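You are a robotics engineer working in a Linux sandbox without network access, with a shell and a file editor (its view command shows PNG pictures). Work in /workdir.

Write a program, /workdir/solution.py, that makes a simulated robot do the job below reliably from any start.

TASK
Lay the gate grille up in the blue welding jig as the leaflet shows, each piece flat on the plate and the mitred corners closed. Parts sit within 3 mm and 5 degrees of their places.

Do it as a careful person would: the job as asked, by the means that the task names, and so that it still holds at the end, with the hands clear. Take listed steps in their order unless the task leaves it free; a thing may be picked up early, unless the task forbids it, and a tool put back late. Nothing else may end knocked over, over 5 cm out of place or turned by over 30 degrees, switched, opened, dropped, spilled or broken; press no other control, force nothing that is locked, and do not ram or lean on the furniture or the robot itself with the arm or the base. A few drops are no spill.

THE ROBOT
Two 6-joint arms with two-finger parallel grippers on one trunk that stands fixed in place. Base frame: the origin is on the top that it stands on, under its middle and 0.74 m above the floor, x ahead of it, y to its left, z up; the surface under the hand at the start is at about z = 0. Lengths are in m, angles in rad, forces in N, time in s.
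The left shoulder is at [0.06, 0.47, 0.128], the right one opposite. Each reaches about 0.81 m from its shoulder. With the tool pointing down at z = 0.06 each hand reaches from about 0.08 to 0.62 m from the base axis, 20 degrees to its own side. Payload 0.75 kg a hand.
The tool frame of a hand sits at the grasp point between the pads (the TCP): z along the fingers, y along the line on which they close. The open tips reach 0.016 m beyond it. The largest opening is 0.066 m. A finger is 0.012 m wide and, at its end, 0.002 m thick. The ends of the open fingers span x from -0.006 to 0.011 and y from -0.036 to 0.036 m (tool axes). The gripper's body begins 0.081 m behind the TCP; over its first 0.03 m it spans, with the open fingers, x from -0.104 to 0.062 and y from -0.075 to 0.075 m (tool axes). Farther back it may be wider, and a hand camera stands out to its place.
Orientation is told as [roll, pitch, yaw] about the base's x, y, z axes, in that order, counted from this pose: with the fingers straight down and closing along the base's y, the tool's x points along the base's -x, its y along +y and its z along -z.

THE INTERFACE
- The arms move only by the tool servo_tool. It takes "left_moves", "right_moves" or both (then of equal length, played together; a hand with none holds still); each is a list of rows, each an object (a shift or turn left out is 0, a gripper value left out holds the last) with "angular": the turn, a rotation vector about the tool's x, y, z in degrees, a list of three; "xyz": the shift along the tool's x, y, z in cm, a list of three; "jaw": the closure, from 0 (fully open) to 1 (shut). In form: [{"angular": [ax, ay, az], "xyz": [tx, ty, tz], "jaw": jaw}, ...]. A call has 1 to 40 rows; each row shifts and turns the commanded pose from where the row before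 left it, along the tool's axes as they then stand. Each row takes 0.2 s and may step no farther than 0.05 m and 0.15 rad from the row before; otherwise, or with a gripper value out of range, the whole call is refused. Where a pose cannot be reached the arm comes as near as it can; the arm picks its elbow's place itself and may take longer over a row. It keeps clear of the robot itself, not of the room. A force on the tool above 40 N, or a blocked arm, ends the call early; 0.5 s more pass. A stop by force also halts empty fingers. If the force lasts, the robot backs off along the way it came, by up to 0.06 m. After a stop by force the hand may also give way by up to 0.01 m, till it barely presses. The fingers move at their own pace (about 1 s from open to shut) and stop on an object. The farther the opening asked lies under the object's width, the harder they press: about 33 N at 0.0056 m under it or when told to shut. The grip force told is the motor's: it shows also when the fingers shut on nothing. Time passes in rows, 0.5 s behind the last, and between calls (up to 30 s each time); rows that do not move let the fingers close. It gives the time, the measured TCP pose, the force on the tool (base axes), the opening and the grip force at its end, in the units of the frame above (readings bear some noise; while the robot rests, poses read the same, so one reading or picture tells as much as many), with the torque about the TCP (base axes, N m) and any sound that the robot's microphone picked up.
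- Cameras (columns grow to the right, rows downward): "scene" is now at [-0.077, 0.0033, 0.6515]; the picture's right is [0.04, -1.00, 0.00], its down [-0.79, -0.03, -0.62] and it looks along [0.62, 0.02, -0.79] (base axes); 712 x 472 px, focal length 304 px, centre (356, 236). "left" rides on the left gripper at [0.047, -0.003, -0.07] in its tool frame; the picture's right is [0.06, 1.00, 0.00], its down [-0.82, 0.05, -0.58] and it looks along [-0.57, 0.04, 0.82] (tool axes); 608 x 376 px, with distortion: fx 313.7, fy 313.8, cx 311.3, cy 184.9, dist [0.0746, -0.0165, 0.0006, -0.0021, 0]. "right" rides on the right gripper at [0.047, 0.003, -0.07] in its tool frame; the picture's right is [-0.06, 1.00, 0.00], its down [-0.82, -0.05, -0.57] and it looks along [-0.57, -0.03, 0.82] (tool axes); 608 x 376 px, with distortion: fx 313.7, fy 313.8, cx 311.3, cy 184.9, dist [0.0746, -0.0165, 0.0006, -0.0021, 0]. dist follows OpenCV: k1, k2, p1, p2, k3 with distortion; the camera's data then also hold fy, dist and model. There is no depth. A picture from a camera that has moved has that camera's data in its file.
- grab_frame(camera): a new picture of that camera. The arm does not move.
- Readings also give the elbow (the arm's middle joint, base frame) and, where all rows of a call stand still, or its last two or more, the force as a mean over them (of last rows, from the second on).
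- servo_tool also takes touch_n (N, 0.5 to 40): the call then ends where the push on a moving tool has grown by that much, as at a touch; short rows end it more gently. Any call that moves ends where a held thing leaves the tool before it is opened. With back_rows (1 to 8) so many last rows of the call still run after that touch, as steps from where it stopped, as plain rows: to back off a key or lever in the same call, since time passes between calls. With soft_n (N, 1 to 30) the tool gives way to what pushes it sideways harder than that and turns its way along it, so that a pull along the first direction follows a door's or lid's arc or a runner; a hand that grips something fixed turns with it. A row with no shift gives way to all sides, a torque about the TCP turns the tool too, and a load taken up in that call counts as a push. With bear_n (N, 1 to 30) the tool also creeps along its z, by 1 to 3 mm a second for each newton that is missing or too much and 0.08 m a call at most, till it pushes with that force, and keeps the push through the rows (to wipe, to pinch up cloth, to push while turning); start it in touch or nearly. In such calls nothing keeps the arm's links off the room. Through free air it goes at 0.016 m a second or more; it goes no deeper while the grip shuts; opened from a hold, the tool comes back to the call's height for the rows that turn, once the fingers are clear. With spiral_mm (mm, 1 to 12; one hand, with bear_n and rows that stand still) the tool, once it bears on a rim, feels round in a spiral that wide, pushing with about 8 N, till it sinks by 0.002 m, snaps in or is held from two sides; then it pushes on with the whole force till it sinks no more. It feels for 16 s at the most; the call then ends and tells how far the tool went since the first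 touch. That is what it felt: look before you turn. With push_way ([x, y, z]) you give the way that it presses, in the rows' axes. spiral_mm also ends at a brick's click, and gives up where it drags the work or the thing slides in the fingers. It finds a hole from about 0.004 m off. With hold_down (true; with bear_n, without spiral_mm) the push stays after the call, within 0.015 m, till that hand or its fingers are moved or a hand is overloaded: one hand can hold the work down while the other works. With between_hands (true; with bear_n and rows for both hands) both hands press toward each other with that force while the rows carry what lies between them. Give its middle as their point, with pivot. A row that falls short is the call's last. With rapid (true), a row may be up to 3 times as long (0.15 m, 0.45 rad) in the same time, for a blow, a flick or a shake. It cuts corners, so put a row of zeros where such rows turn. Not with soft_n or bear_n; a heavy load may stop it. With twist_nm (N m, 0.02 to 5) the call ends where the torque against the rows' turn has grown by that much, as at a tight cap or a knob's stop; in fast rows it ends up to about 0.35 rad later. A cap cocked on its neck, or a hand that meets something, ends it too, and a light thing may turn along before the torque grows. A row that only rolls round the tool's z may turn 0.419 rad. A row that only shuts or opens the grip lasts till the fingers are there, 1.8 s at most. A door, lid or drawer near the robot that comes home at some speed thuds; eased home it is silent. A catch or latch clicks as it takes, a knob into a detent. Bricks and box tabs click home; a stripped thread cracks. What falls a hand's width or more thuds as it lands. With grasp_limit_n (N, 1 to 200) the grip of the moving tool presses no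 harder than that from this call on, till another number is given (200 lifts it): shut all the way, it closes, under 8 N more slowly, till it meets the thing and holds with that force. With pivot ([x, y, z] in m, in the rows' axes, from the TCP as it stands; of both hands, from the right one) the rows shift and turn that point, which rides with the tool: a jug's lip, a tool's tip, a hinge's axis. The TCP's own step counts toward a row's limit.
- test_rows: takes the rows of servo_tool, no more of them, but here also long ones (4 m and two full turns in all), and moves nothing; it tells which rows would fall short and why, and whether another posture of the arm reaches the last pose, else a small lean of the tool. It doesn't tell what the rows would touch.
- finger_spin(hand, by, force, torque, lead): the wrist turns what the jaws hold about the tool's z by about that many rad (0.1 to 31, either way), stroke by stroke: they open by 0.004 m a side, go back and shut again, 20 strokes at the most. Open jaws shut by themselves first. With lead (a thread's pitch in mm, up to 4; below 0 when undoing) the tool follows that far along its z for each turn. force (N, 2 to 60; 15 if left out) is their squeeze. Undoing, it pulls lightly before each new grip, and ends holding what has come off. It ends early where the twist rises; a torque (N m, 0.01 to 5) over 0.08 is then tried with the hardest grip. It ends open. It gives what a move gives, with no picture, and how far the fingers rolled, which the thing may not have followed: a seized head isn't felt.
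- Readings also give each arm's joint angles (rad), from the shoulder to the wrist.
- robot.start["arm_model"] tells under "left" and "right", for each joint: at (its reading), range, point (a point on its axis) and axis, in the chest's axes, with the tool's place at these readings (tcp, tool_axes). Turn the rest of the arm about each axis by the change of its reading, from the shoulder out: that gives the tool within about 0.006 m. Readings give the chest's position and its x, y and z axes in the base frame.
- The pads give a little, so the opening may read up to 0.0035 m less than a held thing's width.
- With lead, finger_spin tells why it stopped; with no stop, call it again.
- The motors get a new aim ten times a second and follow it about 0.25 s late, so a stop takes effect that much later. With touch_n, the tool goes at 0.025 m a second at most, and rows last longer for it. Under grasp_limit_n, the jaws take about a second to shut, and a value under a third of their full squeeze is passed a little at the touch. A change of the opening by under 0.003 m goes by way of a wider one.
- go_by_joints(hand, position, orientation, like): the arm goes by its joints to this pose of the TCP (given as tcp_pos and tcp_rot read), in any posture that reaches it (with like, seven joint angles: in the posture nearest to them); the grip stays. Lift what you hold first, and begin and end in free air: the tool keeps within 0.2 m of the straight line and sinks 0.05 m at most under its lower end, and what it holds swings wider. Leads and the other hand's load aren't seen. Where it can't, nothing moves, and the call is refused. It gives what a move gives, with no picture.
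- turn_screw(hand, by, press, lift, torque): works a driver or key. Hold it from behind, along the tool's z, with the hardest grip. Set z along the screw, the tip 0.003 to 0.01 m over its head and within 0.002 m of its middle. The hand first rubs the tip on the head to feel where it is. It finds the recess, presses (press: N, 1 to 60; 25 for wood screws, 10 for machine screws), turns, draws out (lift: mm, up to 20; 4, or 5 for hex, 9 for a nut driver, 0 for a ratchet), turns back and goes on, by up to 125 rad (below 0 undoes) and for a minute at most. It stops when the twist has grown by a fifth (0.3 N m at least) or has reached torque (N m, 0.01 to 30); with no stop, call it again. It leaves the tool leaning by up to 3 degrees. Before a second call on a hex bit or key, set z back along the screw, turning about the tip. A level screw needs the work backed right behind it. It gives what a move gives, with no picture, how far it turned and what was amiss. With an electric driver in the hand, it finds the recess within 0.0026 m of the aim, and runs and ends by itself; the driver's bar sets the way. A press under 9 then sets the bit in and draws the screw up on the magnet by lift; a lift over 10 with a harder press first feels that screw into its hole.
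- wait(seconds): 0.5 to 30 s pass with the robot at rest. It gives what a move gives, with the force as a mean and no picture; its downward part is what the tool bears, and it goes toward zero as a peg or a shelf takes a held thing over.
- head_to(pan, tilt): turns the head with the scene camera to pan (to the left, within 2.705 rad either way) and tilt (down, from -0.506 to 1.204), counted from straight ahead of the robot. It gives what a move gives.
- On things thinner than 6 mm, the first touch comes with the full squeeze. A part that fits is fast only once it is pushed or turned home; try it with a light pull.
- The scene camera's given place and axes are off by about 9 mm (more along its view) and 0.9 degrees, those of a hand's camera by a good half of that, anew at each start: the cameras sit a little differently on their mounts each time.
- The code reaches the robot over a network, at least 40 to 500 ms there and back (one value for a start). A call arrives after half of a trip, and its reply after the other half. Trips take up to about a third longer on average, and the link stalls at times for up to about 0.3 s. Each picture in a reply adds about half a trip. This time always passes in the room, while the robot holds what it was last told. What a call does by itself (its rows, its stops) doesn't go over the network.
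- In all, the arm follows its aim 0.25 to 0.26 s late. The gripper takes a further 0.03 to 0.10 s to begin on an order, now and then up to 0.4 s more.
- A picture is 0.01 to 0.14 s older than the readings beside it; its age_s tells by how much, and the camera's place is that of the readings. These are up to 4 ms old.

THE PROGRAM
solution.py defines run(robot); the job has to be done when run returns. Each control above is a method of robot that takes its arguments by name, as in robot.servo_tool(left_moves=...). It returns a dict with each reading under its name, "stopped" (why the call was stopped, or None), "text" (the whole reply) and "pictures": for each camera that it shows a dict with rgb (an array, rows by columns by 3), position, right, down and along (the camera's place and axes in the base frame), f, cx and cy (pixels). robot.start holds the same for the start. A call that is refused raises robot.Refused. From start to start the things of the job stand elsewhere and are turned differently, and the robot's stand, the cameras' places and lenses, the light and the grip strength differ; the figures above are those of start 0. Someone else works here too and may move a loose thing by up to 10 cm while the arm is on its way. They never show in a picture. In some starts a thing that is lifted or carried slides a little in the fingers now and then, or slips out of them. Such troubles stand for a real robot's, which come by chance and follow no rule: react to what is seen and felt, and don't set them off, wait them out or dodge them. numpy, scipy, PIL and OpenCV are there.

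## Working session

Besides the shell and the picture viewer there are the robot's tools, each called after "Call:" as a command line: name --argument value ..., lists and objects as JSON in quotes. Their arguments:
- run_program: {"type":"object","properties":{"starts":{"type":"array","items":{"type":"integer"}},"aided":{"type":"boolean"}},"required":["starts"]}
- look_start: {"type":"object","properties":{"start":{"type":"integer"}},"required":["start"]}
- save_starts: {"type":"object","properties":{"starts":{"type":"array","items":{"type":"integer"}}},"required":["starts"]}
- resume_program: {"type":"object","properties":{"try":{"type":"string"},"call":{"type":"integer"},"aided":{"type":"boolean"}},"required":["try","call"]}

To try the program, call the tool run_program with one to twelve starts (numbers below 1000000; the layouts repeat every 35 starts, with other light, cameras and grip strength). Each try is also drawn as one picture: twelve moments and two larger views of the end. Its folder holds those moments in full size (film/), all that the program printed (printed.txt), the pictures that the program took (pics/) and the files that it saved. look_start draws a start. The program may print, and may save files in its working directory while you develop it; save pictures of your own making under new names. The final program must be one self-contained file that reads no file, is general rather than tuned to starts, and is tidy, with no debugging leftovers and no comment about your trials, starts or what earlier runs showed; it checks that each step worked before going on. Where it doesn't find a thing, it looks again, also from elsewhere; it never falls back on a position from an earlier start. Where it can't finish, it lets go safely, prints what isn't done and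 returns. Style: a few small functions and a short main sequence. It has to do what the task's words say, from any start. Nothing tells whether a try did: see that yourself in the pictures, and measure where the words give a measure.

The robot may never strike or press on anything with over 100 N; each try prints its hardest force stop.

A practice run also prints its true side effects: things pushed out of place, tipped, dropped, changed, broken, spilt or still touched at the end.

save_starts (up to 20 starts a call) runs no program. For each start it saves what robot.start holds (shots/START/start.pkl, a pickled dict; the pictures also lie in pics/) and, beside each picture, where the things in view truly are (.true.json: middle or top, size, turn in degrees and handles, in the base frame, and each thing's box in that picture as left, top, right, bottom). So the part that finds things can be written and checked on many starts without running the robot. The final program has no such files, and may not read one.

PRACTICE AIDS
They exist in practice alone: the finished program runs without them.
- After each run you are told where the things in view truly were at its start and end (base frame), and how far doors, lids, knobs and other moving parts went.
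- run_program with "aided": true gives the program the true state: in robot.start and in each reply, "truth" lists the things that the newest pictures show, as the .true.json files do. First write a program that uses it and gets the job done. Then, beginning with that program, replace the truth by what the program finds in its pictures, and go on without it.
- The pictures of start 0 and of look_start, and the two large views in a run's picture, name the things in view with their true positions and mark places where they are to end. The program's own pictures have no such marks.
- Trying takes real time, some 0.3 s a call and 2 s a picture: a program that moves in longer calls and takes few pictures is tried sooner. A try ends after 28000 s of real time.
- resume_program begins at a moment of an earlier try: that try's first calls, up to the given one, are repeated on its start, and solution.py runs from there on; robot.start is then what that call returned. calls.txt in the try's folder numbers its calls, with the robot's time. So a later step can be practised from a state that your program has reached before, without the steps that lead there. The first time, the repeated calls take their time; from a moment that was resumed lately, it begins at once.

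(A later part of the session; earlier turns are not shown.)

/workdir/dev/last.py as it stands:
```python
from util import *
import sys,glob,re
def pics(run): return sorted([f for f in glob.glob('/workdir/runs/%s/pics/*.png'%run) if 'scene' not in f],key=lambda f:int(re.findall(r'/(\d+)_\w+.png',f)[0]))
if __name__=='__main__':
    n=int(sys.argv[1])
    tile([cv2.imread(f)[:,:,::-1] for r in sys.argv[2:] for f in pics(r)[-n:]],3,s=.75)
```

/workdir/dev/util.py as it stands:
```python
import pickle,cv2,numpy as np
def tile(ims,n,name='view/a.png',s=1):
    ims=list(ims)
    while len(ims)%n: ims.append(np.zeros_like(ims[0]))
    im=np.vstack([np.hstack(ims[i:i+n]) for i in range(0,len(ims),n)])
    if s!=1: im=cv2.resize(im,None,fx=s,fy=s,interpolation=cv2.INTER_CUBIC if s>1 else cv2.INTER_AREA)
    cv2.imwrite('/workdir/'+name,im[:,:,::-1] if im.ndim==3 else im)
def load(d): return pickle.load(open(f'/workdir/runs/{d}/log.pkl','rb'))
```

Call:
run_program --starts '[626,630,631,636,637,638,640,641,642,643,646,648]'

```text
start 626: the program ran to its end; ended at 1597 s after 796 calls; force stops 0; side effects: none; picture: runs/030_start626/film.png
truly, at the start (base frame, m): 
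truly, at the end (base frame, m): 
Trying again: the fingers did not close on the ring.
Trying again: right arm: stopped in row 12 (right hand): the held thing left the tool.

start 630: the program ran to its end; ended at 1968 s after 931 calls; force stops 0; side effects: none; picture: runs/030_start630/film.png
truly, at the start (base frame, m): blue welding jig middle [0.335, 0.01, 0.012], turned -90.0 degrees; grille ring middle [0.198, -0.385, 0.01], turned 157.0 degrees; grille ring middle [0.265, -0.24, 0.025], turned -74.0 degrees; grille ring middle [0.378, -0.183, 0.025], turned -70.0 degrees; grille ring middle [0.492, -0.382, 0.01], turned -131.0 degrees; grille diamond middle [0.28, -0.461, 0.01], turned -8.0 degrees; grille diamond middle [0.355, -0.407, 0.025], turned 136.0 degrees; grille bar middle [0.163, -0.253, 0.008], turned 104.0 degrees; grille bar middle [0.401, -0.305, 0.023], turned 75.0 degrees; long mitred tube middle [0.163, 0.216, 0.01], turned 101.0 degrees; long mitred tube middle [0.302, 0.365, 0.025], turned 96.0 degrees; short mitred tube middle [0.495, 0.341, 0.01], turned 142.0 degrees; short mitred tube middle [0.37, 0.333, 0.025], turned -88.0 degrees; ring board middle [0.335, -0.285, 0.008], turned -90.0 degrees; tube board middle [0.327, 0.305, 0.008], turned -89.0 degrees; leaflet middle [0.55, 0.01, 0.133], turned -90.0 degrees
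truly, at the end (base frame, m): blue welding jig middle [0.335, 0.01, 0.012], turned -90.0 degrees; grille ring middle [0.308, -0.061, 0.022], turned -173.0 degrees; grille ring middle [0.363, -0.061, 0.022], turned -74.0 degrees; grille ring middle [0.308, 0.082, 0.022], turned -55.0 degrees; grille ring middle [0.363, 0.081, 0.022], turned -9.0 degrees; grille diamond middle [0.362, 0.009, 0.022], turned -45.0 degrees; grille diamond middle [0.308, 0.009, 0.022], turned 135.0 degrees; grille bar middle [0.335, 0.045, 0.02], turned 180.0 degrees; grille bar middle [0.335, -0.026, 0.02], turned 0.0 degrees; long mitred tube middle [0.269, 0.009, 0.022], turned -90.0 degrees; long mitred tube middle [0.401, 0.01, 0.022], turned 90.0 degrees; short mitred tube middle [0.334, 0.118, 0.022], turned 180.0 degrees; short mitred tube middle [0.336, -0.098, 0.022], turned -1.0 degrees
Trying again: left arm: stopped in row 8 (left hand): the held thing left the tool.

start 631: the program ran to its end; ended at 2161 s after 1214 calls; force stops 0; side effects: none; picture: runs/030_start631/film.png
truly, at the start (base frame, m): blue welding jig middle [0.335, 0.11, 0.012], turned -90.0 degrees; grille ring middle [0.24, -0.116, 0.025], turned 163.0 degrees; grille ring middle [0.238, -0.214, 0.025], turned -4.0 degrees; grille ring middle [0.165, 0.035, 0.01], turned 72.0 degrees; grille ring middle [0.352, -0.337, 0.018], turned -98.0 degrees; grille diamond middle [0.168, -0.111, 0.01], turned -161.0 degrees; grille diamond middle [0.276, -0.358, 0.01], turned 2.0 degrees; grille bar middle [0.4, -0.216, 0.023], turned 168.0 degrees; grille bar middle [0.471, -0.324, 0.008], turned 29.0 degrees; long mitred tube middle [0.217, 0.414, 0.023], turned -112.0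 degrees; long mitred tube middle [0.306, 0.414, 0.025], turned -91.0 degrees; short mitred tube middle [0.51, 0.417, 0.017], turned -6.0 degrees; short mitred tube middle [0.497, 0.367, 0.018], turned -2.0 degrees; ring board middle [0.335, -0.185, 0.008], turned -90.0 degrees; tube board middle [0.333, 0.414, 0.008], turned -91.0 degrees; leaflet middle [0.55, 0.11, 0.133], turned -90.0 degrees
truly, at the end (base frame, m): blue welding jig middle [0.335, 0.11, 0.012], turned -90.0 degrees; grille ring middle [0.362, 0.039, 0.022], turned 132.0 degrees; grille ring middle [0.363, 0.181, 0.022], turned 55.0 degrees; grille ring middle [0.307, 0.039, 0.022], turned 87.0 degrees; grille ring middle [0.308, 0.182, 0.022], turned 9.0 degrees; grille diamond middle [0.308, 0.11, 0.022], turned -135.0 degrees; grille diamond middle [0.362, 0.109, 0.022], turned -135.0 degrees; grille bar middle [0.336, 0.145, 0.02], turned 1.0 degrees; grille bar middle [0.335, 0.074, 0.02], turned 180.0 degrees; long mitred tube middle [0.27, 0.11, 0.022], turned -90.0 degrees; long mitred tube middle [0.401, 0.111, 0.022], turned 90.0 degrees; short mitred tube middle [0.335, 0.22, 0.022], turned 180.0 degrees; short mitred tube middle [0.336, 0.002, 0.022], turned 0.0 degrees; tube board middle [0.333, 0.414, 0.008], turned -91.0 degrees
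Trying again: there is no way to carry the diamond.

start 636: the program ran to its end; ended at 1584 s after 853 calls; force stops 0; side effects: none; picture: runs/030_start636/film.png
truly, at the start (base frame, m): blue welding jig middle [0.335, 0.16, 0.012], turned -90.0 degrees; grille ring middle [0.173, 0.038, 0.01], turned -39.0 degrees; grille ring middle [0.471, -0.258, 0.01], turned 82.0 degrees; grille ring middle [0.36, -0.281, 0.019], turned -122.0 degrees; grille ring middle [0.396, -0.177, 0.025], turned -34.0 degrees; grille diamond middle [0.204, -0.093, 0.01], turned 173.0 degrees; grille diamond middle [0.472, -0.13, 0.01], turned -88.0 degrees; grille bar middle [0.42, -0.065, 0.023], turned -90.0 degrees; grille bar middle [0.209, -0.225, 0.008], turned -95.0 degrees; long mitred tube middle [0.254, 0.455, 0.025], turned -90.0 degrees; long mitred tube middle [0.299, 0.436, 0.025], turned 95.0 degrees; short mitred tube middle [0.438, 0.458, 0.025], turned 162.0 degrees; short mitred tube middle [0.178, 0.339, 0.01], turned -66.0 degrees; ring board middle [0.335, -0.135, 0.008], turned -90.0 degrees; tube board middle [0.335, 0.455, 0.008], turned -90.0 degrees; leaflet middle [0.55, 0.16, 0.133], turned -90.0 degrees
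truly, at the end (base frame, m): blue welding jig middle [0.335, 0.16, 0.012], turned -90.0 degrees; grille ring middle [0.307, 0.231, 0.022], turned -10.0 degrees; grille ring middle [0.307, 0.089, 0.022], turned 113.0 degrees; grille ring middle [0.362, 0.089, 0.022], turned 89.0 degrees; grille ring middle [0.362, 0.232, 0.022], turned 40.0 degrees; grille diamond middle [0.362, 0.16, 0.022], turned 135.0 degrees; grille diamond middle [0.308, 0.16, 0.022], turned -45.0 degrees; grille bar middle [0.335, 0.124, 0.02], turned 0.0 degrees; grille bar middle [0.335, 0.196, 0.02], turned 0.0 degrees; long mitred tube middle [0.269, 0.161, 0.022], turned -90.0 degrees; long mitred tube middle [0.401, 0.16, 0.022], turned 90.0 degrees; short mitred tube middle [0.335, 0.27, 0.022], turned -180.0 degrees; short mitred tube middle [0.334, 0.052, 0.022], turned 0.0 degrees; tube board middle [0.335, 0.455, 0.008], turned -90.0 degrees

start 637: the program ran to its end; ended at 1840 s after 998 calls; force stops 0; side effects: none; picture: runs/030_start637/film.png
truly, at the start (base frame, m): blue welding jig middle [0.335, 0.11, 0.012], turned -90.0 degrees; grille ring middle [0.264, -0.129, 0.025], turned -134.0 degrees; grille ring middle [0.181, 0.035, 0.01], turned -10.0 degrees; grille ring middle [0.361, -0.337, 0.018], turned -3.0 degrees; grille ring middle [0.178, -0.314, 0.01], turned 159.0 degrees; grille diamond middle [0.273, -0.304, 0.025], turned 11.0 degrees; grille diamond middle [0.333, -0.22, 0.025], turned -119.0 degrees; grille bar middle [0.506, -0.19, 0.008], turned 35.0 degrees; grille bar middle [0.489, -0.29, 0.016], turned -31.0 degrees; long mitred tube middle [0.207, 0.413, 0.021], turned 114.0 degrees; long mitred tube middle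 [0.308, 0.405, 0.025], turned -90.0 degrees; short mitred tube middle [0.506, 0.403, 0.01], turned 129.0 degrees; short mitred tube middle [0.416, 0.405, 0.025], turned -90.0 degrees; ring board middle [0.335, -0.185, 0.008], turned -90.0 degrees; leaflet middle [0.55, 0.11, 0.133], turned -90.0 degrees; tube board middle [0.335, 0.405, 0.008], turned -90.0 degrees
truly, at the end (base frame, m): blue welding jig middle [0.335, 0.11, 0.012], turned -90.0 degrees; grille ring middle [0.362, 0.039, 0.022], turned -164.0 degrees; grille ring middle [0.308, 0.181, 0.022], turned 22.0 degrees; grille ring middle [0.363, 0.181, 0.022], turned 107.0 degrees; grille ring middle [0.308, 0.038, 0.022], turned -112.0 degrees; grille diamond middle [0.308, 0.11, 0.022], turned -135.0 degrees; grille diamond middle [0.362, 0.11, 0.022], turned 45.0 degrees; grille bar middle [0.335, 0.074, 0.02], turned -180.0 degrees; grille bar middle [0.335, 0.145, 0.02], turned 0.0 degrees; long mitred tube middle [0.401, 0.109, 0.022], turned 90.0 degrees; long mitred tube middle [0.269, 0.11, 0.022], turned -90.0 degrees; short mitred tube middle [0.334, 0.001, 0.022], turned 0.0 degrees; short mitred tube middle [0.336, 0.218, 0.022], turned -180.0 degrees; tube board middle [0.335, 0.405, 0.008], turned -90.0 degrees
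Trying again: right arm: stopped in row 8 (right hand): the held thing left the tool.
Trying again: right arm: stopped in row 7 (right hand): the held thing left the tool.

start 638: the program ran to its end; ended at 1687 s after 898 calls; force stops 0; side effects: none; picture: runs/030_start638/film.png
truly, at the start (base frame, m): blue welding jig middle [0.285, -0.04, 0.012], turned -90.0 degrees; grille ring middle [0.111, -0.2, 0.01], turned -4.0 degrees; grille ring middle [0.249, -0.34, 0.025], turned -26.0 degrees; grille ring middle [0.252, -0.509, 0.01], turned -28.0 degrees; grille ring middle [0.455, -0.402, 0.01], turned 88.0 degrees; grille diamond middle [0.448, -0.32, 0.01], turned 16.0 degrees; grille diamond middle [0.124, -0.358, 0.01], turned 46.0 degrees; grille bar middle [0.346, -0.366, 0.023], turned -76.0 degrees; grille bar middle [0.334, -0.503, 0.017], turned 108.0 degrees; long mitred tube middle [0.124, 0.287, 0.018], turned 127.0 degrees; long mitred tube middle [0.258, 0.255, 0.025], turned -90.0 degrees; short mitred tube middle [0.312, 0.255, 0.025], turned -90.0 degrees; short mitred tube middle [0.411, 0.27, 0.01], turned -93.0 degrees; leaflet middle [0.5, -0.04, 0.133], turned -90.0 degrees; ring board middle [0.285, -0.335, 0.008], turned -90.0 degrees; tube board middle [0.285, 0.255, 0.008], turned -90.0 degrees
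truly, at the end (base frame, m): blue welding jig middle [0.285, -0.04, 0.012], turned -90.0 degrees; grille ring middle [0.312, -0.111, 0.022], turned -30.0 degrees; grille ring middle [0.313, 0.031, 0.022], turned -101.0 degrees; grille ring middle [0.257, -0.111, 0.022], turned 49.0 degrees; grille ring middle [0.258, 0.031, 0.022], turned 149.0 degrees; grille diamond middle [0.258, -0.041, 0.022], turned 135.0 degrees; grille diamond middle [0.312, -0.04, 0.022], turned 45.0 degrees; grille bar middle [0.284, -0.004, 0.02], turned -179.0 degrees; grille bar middle [0.285, -0.076, 0.02], turned -180.0 degrees; long mitred tube middle [0.351, -0.04, 0.022], turned 90.0 degrees; long mitred tube middle [0.219, -0.039, 0.022], turned -90.0 degrees; short mitred tube middle [0.286, 0.069, 0.022], turned -180.0 degrees; short mitred tube middle [0.285, -0.149, 0.022], turned 0.0 degrees

start 640: the program ran to its end; ended at 1494 s after 769 calls; force stops 0; side effects: none; picture: runs/030_start640/film.png
truly, at the start (base frame, m): blue welding jig middle [0.335, -0.04, 0.012], turned -90.0 degrees; grille ring middle [0.243, -0.495, 0.01], turned -47.0 degrees; grille ring middle [0.168, -0.122, 0.01], turned -104.0 degrees; grille ring middle [0.346, -0.317, 0.025], turned 170.0 degrees; grille ring middle [0.172, -0.038, 0.01], turned -138.0 degrees; grille diamond middle [0.214, -0.411, 0.02], turned -135.0 degrees; grille diamond middle [0.224, -0.217, 0.02], turned -8.0 degrees; grille bar middle [0.42, -0.265, 0.023], turned -90.0 degrees; grille bar middle [0.457, -0.397, 0.008], turned -86.0 degrees; long mitred tube middle [0.194, 0.278, 0.02], turned -61.0 degrees; long mitred tube middle [0.308, 0.255, 0.025], turned -90.0 degrees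; short mitred tube middle [0.362, 0.255, 0.025], turned -90.0 degrees; short mitred tube middle [0.48, 0.26, 0.02], turned -1.0 degrees; tube board middle [0.335, 0.255, 0.008], turned -90.0 degrees; leaflet middle [0.55, -0.04, 0.133], turned -90.0 degrees; ring board middle [0.335, -0.335, 0.008], turned -90.0 degrees
truly, at the end (base frame, m): blue welding jig middle [0.335, -0.04, 0.012], turned -90.0 degrees; grille ring middle [0.308, -0.111, 0.022], turned -30.0 degrees; grille ring middle [0.362, -0.111, 0.022], turned -128.0 degrees; grille ring middle [0.308, 0.031, 0.022], turned -159.0 degrees; grille ring middle [0.362, 0.031, 0.022], turned -110.0 degrees; grille diamond middle [0.308, -0.04, 0.022], turned -135.0 degrees; grille diamond middle [0.362, -0.041, 0.022], turned -45.0 degrees; grille bar middle [0.334, -0.004, 0.02], turned -180.0 degrees; grille bar middle [0.335, -0.076, 0.02], turned 180.0 degrees; long mitred tube middle [0.269, -0.04, 0.022], turned -90.0 degrees; long mitred tube middle [0.401, -0.039, 0.022], turned 90.0 degrees; short mitred tube middle [0.336, 0.069, 0.022], turned -179.0 degrees; short mitred tube middle [0.336, -0.148, 0.022], turned 0.0 degrees

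start 641: the program ran to its end; ended at 1506 s after 865 calls; force stops 0; side effects: none; picture: runs/030_start641/film.png
truly, at the start (base frame, m): blue welding jig middle [0.335, -0.09, 0.012], turned -90.0 degrees; grille ring middle [0.3, -0.557, 0.01], turned 132.0 degrees; grille ring middle [0.191, -0.527, 0.01], turned 176.0 degrees; grille ring middle [0.279, -0.389, 0.025], turned -103.0 degrees; grille ring middle [0.361, -0.375, 0.025], turned 8.0 degrees; grille diamond middle [0.165, -0.276, 0.01], turned -93.0 degrees; grille diamond middle [0.277, -0.275, 0.025], turned 23.0 degrees; grille bar middle [0.184, -0.14, 0.008], turned -115.0 degrees; grille bar middle [0.303, -0.47, 0.023], turned -22.0 degrees; long mitred tube middle [0.16, 0.203, 0.01], turned 61.0 degrees; long mitred tube middle [0.308, 0.205, 0.025], turned -90.0 degrees; short mitred tube middle [0.508, 0.239, 0.01], turned 133.0 degrees; short mitred tube middle [0.373, 0.289, 0.025], turned -116.0 degrees; tube board middle [0.335, 0.205, 0.008], turned -90.0 degrees; ring board middle [0.335, -0.385, 0.008], turned -90.0 degrees; leaflet middle [0.551, -0.084, 0.133], turned -90.0 degrees
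truly, at the end (base frame, m): blue welding jig middle [0.335, -0.09, 0.012], turned -90.0 degrees; grille ring middle [0.308, -0.161, 0.022], turned -172.0 degrees; grille ring middle [0.363, -0.019, 0.022], turned -5.0 degrees; grille ring middle [0.362, -0.161, 0.022], turned -85.0 degrees; grille ring middle [0.308, -0.019, 0.022], turned 52.0 degrees; grille diamond middle [0.308, -0.09, 0.022], turned -135.0 degrees; grille diamond middle [0.362, -0.09, 0.022], turned 45.0 degrees; grille bar middle [0.335, -0.126, 0.02], turned 180.0 degrees; grille bar middle [0.335, -0.054, 0.02], turned 0.0 degrees; long mitred tube middle [0.401, -0.089, 0.022], turned 90.0 degrees; long mitred tube middle [0.269, -0.09, 0.022], turned -90.0 degrees; short mitred tube middle [0.336, -0.198, 0.022], turned 0.0 degrees; short mitred tube middle [0.335, 0.018, 0.022], turned 180.0 degrees
Trying again: right arm: stopped in row 8 (right hand): the held thing left the tool.
Trying again: right arm: stopped in row 6 (right hand): the held thing left the tool.

start 642: the program ran to its end; ended at 1480 s after 761 calls; force stops 0; side effects: none; picture: runs/030_start642/film.png
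truly, at the start (base frame, m): blue welding jig middle [0.335, 0.01, 0.012], turned -90.0 degrees; grille ring middle [0.196, -0.182, 0.01], turned 169.0 degrees; grille ring middle [0.478, -0.433, 0.01], turned 86.0 degrees; grille ring middle [0.359, -0.172, 0.025], turned 13.0 degrees; grille ring middle [0.287, -0.209, 0.025], turned -90.0 degrees; grille diamond middle [0.327, -0.444, 0.01], turned 85.0 degrees; grille diamond middle [0.408, -0.342, 0.025], turned 22.0 degrees; grille bar middle [0.318, -0.281, 0.023], turned 25.0 degrees; grille bar middle [0.228, -0.459, 0.016], turned 84.0 degrees; long mitred tube middle [0.254, 0.305, 0.025], turned -90.0 degrees; long mitred tube middle [0.308, 0.305, 0.025], turned -90.0 degrees; short mitred tube middle [0.16, 0.27, 0.01], turned 54.0 degrees; short mitred tube middle [0.39, 0.387, 0.025], turned -62.0 degrees; ring board middle [0.335, -0.285, 0.008], turned -90.0 degrees; leaflet middle [0.55, 0.01, 0.133], turned -90.0 degrees; tube board middle [0.335, 0.305, 0.008], turned -90.0 degrees
truly, at the end (base frame, m): blue welding jig middle [0.335, 0.01, 0.012], turned -90.0 degrees; grille ring middle [0.308, -0.061, 0.022], turned -161.0 degrees; grille ring middle [0.363, -0.061, 0.022], turned 129.0 degrees; grille ring middle [0.308, 0.081, 0.022], turned 26.0 degrees; grille ring middle [0.362, 0.081, 0.022], turned -121.0 degrees; grille diamond middle [0.362, 0.011, 0.022], turned 45.0 degrees; grille diamond middle [0.308, 0.01, 0.022], turned 45.0 degrees; grille bar middle [0.335, -0.025, 0.02], turned -180.0 degrees; grille bar middle [0.335, 0.046, 0.02], turned -180.0 degrees; long mitred tube middle [0.27, 0.01, 0.022], turned -90.0 degrees; long mitred tube middle [0.401, 0.01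, 0.022], turned 90.0 degrees; short mitred tube middle [0.336, -0.098, 0.022], turned 0.0 degrees; short mitred tube middle [0.335, 0.12, 0.022], turned -180.0 degrees
Trying again: right arm: stopped in row 9 (right hand): the held thing left the tool.

start 643: the program ran to its end; ended at 1870 s after 1020 calls; force stops 0; side effects: none; picture: runs/030_start643/film.png
truly, at the start (base frame, m): blue welding jig middle [0.335, 0.06, 0.012], turned -90.0 degrees; grille ring middle [0.265, -0.223, 0.025], turned -142.0 degrees; grille ring middle [0.189, 0.015, 0.01], turned 138.0 degrees; grille ring middle [0.357, -0.413, 0.01], turned 102.0 degrees; grille ring middle [0.466, -0.219, 0.018], turned 51.0 degrees; grille diamond middle [0.469, -0.337, 0.01], turned -4.0 degrees; grille diamond middle [0.264, -0.34, 0.025], turned -34.0 degrees; grille bar middle [0.187, -0.11, 0.008], turned 84.0 degrees; grille bar middle [0.172, -0.283, 0.008], turned -71.0 degrees; long mitred tube middle [0.254, 0.355, 0.025], turned -90.0 degrees; long mitred tube middle [0.16, 0.186, 0.01], turned 97.0 degrees; short mitred tube middle [0.212, 0.364, 0.01], turned -88.0 degrees; short mitred tube middle [0.51, 0.371, 0.01], turned 89.0 degrees; ring board middle [0.335, -0.235, 0.008], turned -90.0 degrees; leaflet middle [0.55, 0.06, 0.133], turned -90.0 degrees; tube board middle [0.335, 0.355, 0.008], turned -90.0 degrees
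truly, at the end (base frame, m): blue welding jig middle [0.335, 0.06, 0.012], turned -90.0 degrees; grille ring middle [0.362, 0.131, 0.022], turned -83.0 degrees; grille ring middle [0.307, -0.011, 0.022], turned 100.0 degrees; grille ring middle [0.307, 0.131, 0.022], turned 132.0 degrees; grille ring middle [0.362, -0.011, 0.022], turned -144.0 degrees; grille diamond middle [0.362, 0.059, 0.022], turned 45.0 degrees; grille diamond middle [0.308, 0.06, 0.022], turned -45.0 degrees; grille bar middle [0.334, 0.025, 0.02], turned 179.0 degrees; grille bar middle [0.335, 0.096, 0.02], turned 0.0 degrees; long mitred tube middle [0.401, 0.059, 0.022], turned 90.0 degrees; long mitred tube middle [0.269, 0.061, 0.022], turned -90.0 degrees; short mitred tube middle [0.336, 0.168, 0.022], turned 180.0 degrees; short mitred tube middle [0.333, -0.049, 0.022], turned 0.0 degrees
Trying again: right arm: stopped in row 10 (right hand): the held thing left the tool.
Trying again: right arm: stopped in row 20 (right hand): the held thing left the tool.
Trying again: the bar is not where it was.

start 646: the program ran to its end; ended at 1177 s after 672 calls; force stops 0; side effects: none; picture: runs/030_start646/film.png
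truly, at the start (base frame, m): blue welding jig middle [0.335, -0.04, 0.012], turned -90.0 degrees; grille ring middle [0.194, -0.326, 0.01], turned -89.0 degrees; grille ring middle [0.339, -0.35, 0.025], turned -148.0 degrees; grille ring middle [0.293, -0.244, 0.025], turned -77.0 degrees; grille ring middle [0.501, -0.341, 0.01], turned -82.0 degrees; grille diamond middle [0.374, -0.501, 0.01], turned -132.0 degrees; grille diamond middle [0.502, -0.449, 0.01], turned 139.0 degrees; grille bar middle [0.42, -0.265, 0.023], turned -90.0 degrees; grille bar middle [0.294, -0.427, 0.023], turned -21.0 degrees; long mitred tube middle [0.166, 0.16, 0.02], turned -179.0 degrees; long mitred tube middle [0.308, 0.255, 0.025], turned -90.0 degrees; short mitred tube middle [0.197, 0.261, 0.021], turned 166.0 degrees; short mitred tube middle [0.361, 0.234, 0.025], turned -83.0 degrees; tube board middle [0.335, 0.255, 0.008], turned -90.0 degrees; leaflet middle [0.55, -0.04, 0.133], turned -90.0 degrees; ring board middle [0.335, -0.335, 0.008], turned -90.0 degrees
truly, at the end (base frame, m): blue welding jig middle [0.335, -0.04, 0.012], turned -90.0 degrees; grille ring middle [0.308, -0.111, 0.022], turned -59.0 degrees; grille ring middle [0.363, 0.032, 0.022], turned -135.0 degrees; grille ring middle [0.308, 0.031, 0.022], turned -62.0 degrees; grille ring middle [0.363, -0.111, 0.022], turned -35.0 degrees; grille diamond middle [0.308, -0.041, 0.022], turned -45.0 degrees; grille diamond middle [0.362, -0.041, 0.022], turned -45.0 degrees; grille bar middle [0.335, -0.076, 0.02], turned -180.0 degrees; grille bar middle [0.334, -0.004, 0.02], turned 0.0 degrees; long mitred tube middle [0.401, -0.04, 0.022], turned 90.0 degrees; long mitred tube middle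 [0.269, -0.04, 0.022], turned -90.0 degrees; short mitred tube middle [0.335, -0.148, 0.022], turned 0.0 degrees; short mitred tube middle [0.337, 0.069, 0.022], turned -179.0 degrees

start 648: the program ran to its end; ended at 1678 s after 815 calls; force stops 0; side effects: none; picture: runs/030_start648/film.png
truly, at the start (base frame, m): blue welding jig middle [0.335, 0.01, 0.012], turned -90.0 degrees; grille ring middle [0.269, -0.296, 0.025], turned 34.0 degrees; grille ring middle [0.482, -0.423, 0.01], turned -175.0 degrees; grille ring middle [0.188, -0.099, 0.01], turned 179.0 degrees; grille ring middle [0.358, -0.343, 0.025], turned 72.0 degrees; grille diamond middle [0.272, -0.174, 0.025], turned -31.0 degrees; grille diamond middle [0.164, -0.294, 0.01], turned 171.0 degrees; grille bar middle [0.272, -0.446, 0.008], turned -7.0 degrees; grille bar middle [0.517, -0.317, 0.008], turned -118.0 degrees; long mitred tube middle [0.168, 0.202, 0.01], turned 75.0 degrees; long mitred tube middle [0.332, 0.291, 0.025], turned -85.0 degrees; short mitred tube middle [0.382, 0.3, 0.025], turned -91.0 degrees; short mitred tube middle [0.492, 0.34, 0.01], turned 55.0 degrees; tube board middle [0.335, 0.305, 0.008], turned -90.0 degrees; leaflet middle [0.55, 0.01, 0.133], turned -90.0 degrees; ring board middle [0.335, -0.285, 0.008], turned -90.0 degrees
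truly, at the end (base frame, m): blue welding jig middle [0.335, 0.01, 0.012], turned -90.0 degrees; grille ring middle [0.362, 0.082, 0.022], turned 34.0 degrees; grille ring middle [0.362, -0.061, 0.022], turned -125.0 degrees; grille ring middle [0.308, -0.061, 0.022], turned 147.0 degrees; grille ring middle [0.308, 0.082, 0.022], turned 105.0 degrees; grille diamond middle [0.362, 0.009, 0.022], turned -135.0 degrees; grille diamond middle [0.308, 0.01, 0.022], turned 135.0 degrees; grille bar middle [0.336, 0.046, 0.02], turned -179.0 degrees; grille bar middle [0.336, -0.026, 0.02], turned 0.0 degrees; long mitred tube middle [0.27, 0.01, 0.022], turned -90.0 degrees; long mitred tube middle [0.401, 0.009, 0.022], turned 90.0 degrees; short mitred tube middle [0.335, -0.099, 0.022], turned -1.0 degrees; short mitred tube middle [0.335, 0.119, 0.022], turned 180.0 degrees
```

```bash
cd /workdir; cp -r src src_v9; cp solution.py dev/solution_v9.py; cd dev; python3 - <<'E'
from last import *
tile([cv2.imread(f)[:230,:,::-1] for f in pics('030_start626')[-8:]],2,name='view/a.png',s=1.1)
runs=['030_start%d'%n for n in (630,631,636,637,638,640,641,642,643,646,648)]
ims=[]
for r in runs:
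    im=cv2.imread('/workdir/runs/%s/film.png'%r)[:,:,::-1]
    fs=pics(r)[-8:]
    ims+=[cv2.imread(f)[:190,60:560,::-1] for f in fs[::2]]
tile(ims,4,name='view/b.png',s=.8)
E
```

```text
(no output)
```

View /workdir/view/a.png

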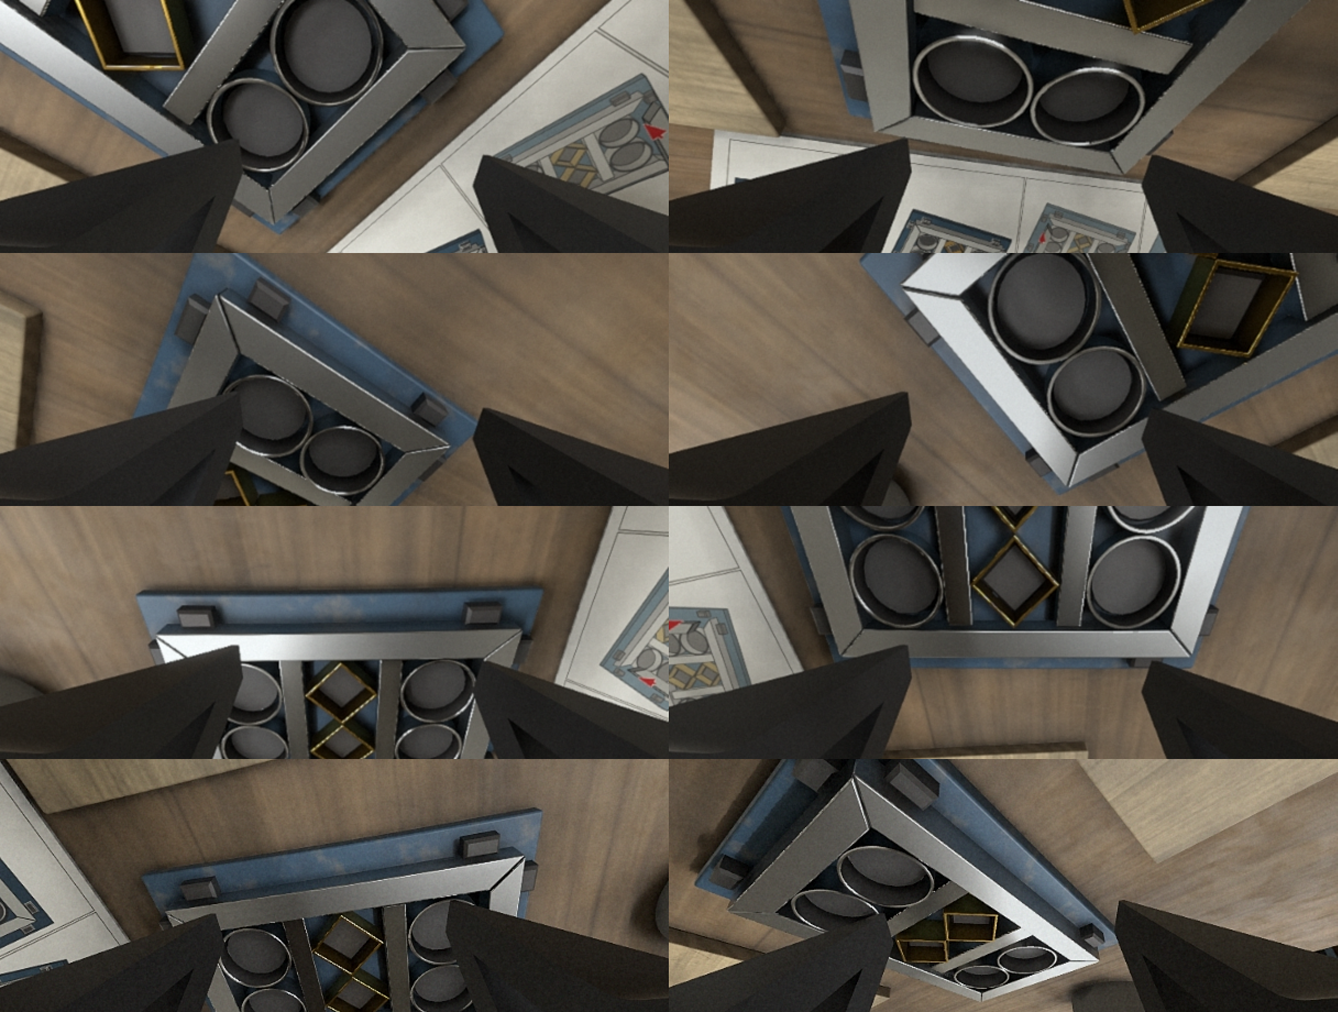

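View /workdir/view/b.png

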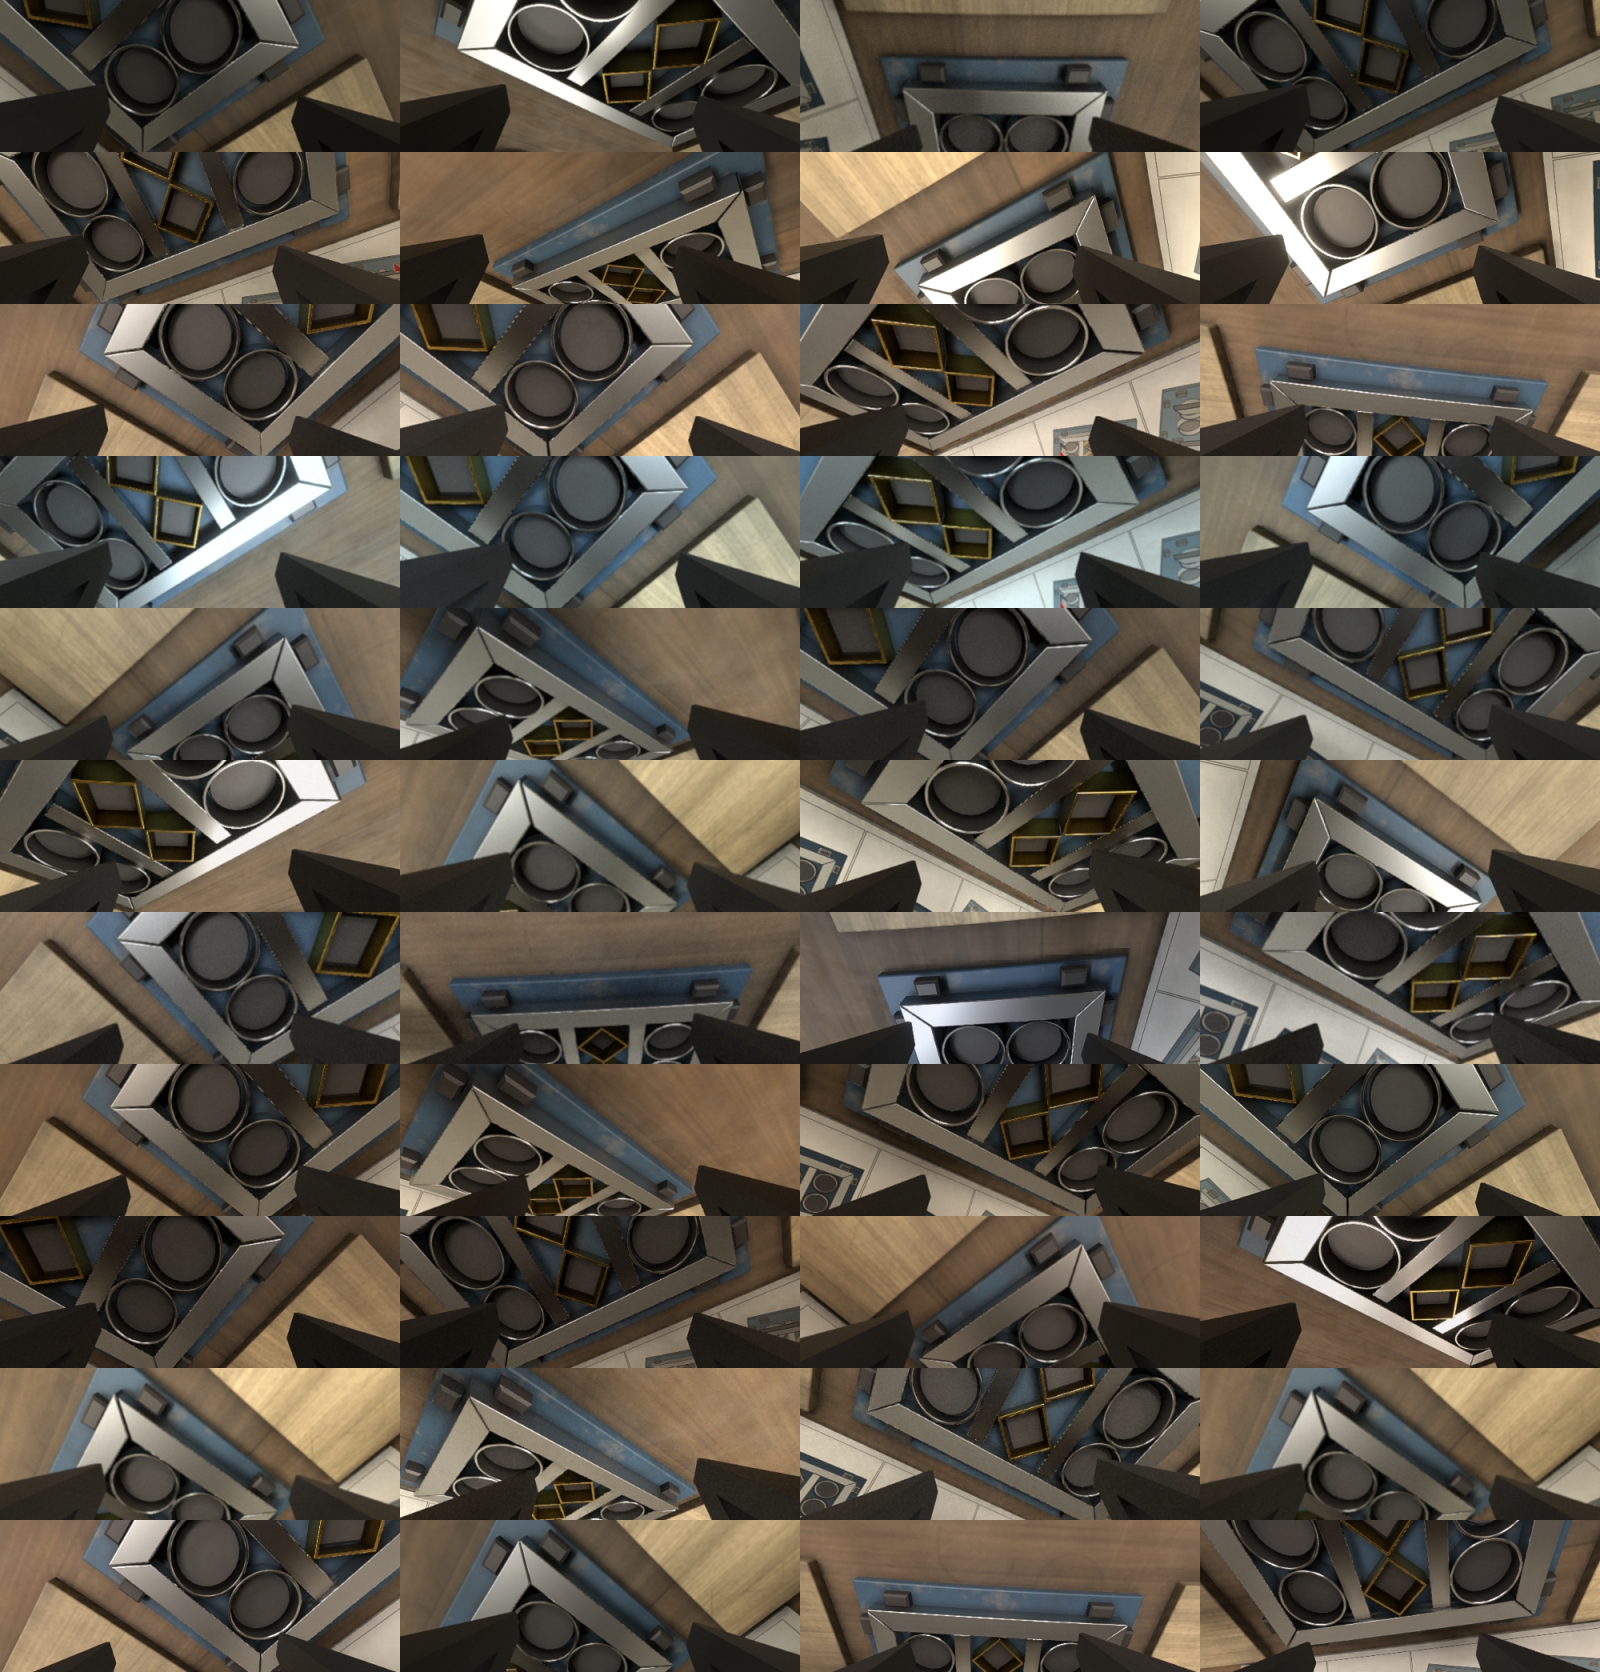

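```bash
cd /workdir; md5sum solution.py runs/030_start626/solution.py; grep -nE "open\(|imwrite|pickle|truth|note\(|LOG" solution.py; awk 'length>120' solution.py; python3 - <<'E'
import ast,re
s=open('/workdir/solution.py').read(); t=ast.parse(s)
names={n.name for n in ast.walk(t) if isinstance(n,(ast.FunctionDef,ast.ClassDef))}|{n.id for n in ast.walk(t) if isinstance(n,ast.Name) and n.id.isupper()}
print('unused:',[n for n in names if len(re.findall(r'\b%s\b'%n,s))<2 and n!='run'])
E
grep -c "left the tool\|slipped out" runs/030_*/printed.txt
```

```text
677bd4679e4e029ce74c4c451c4f1ced  solution.py
677bd4679e4e029ce74c4c451c4f1ced  runs/030_start626/solution.py
unused: []
runs/030_start626/printed.txt:1
runs/030_start630/printed.txt:1
runs/030_start631/printed.txt:0
runs/030_start636/printed.txt:0
runs/030_start637/printed.txt:2
runs/030_start638/printed.txt:0
runs/030_start640/printed.txt:0
runs/030_start641/printed.txt:2
runs/030_start642/printed.txt:1
runs/030_start643/printed.txt:2
runs/030_start646/printed.txt:0
runs/030_start648/printed.txt:0
```

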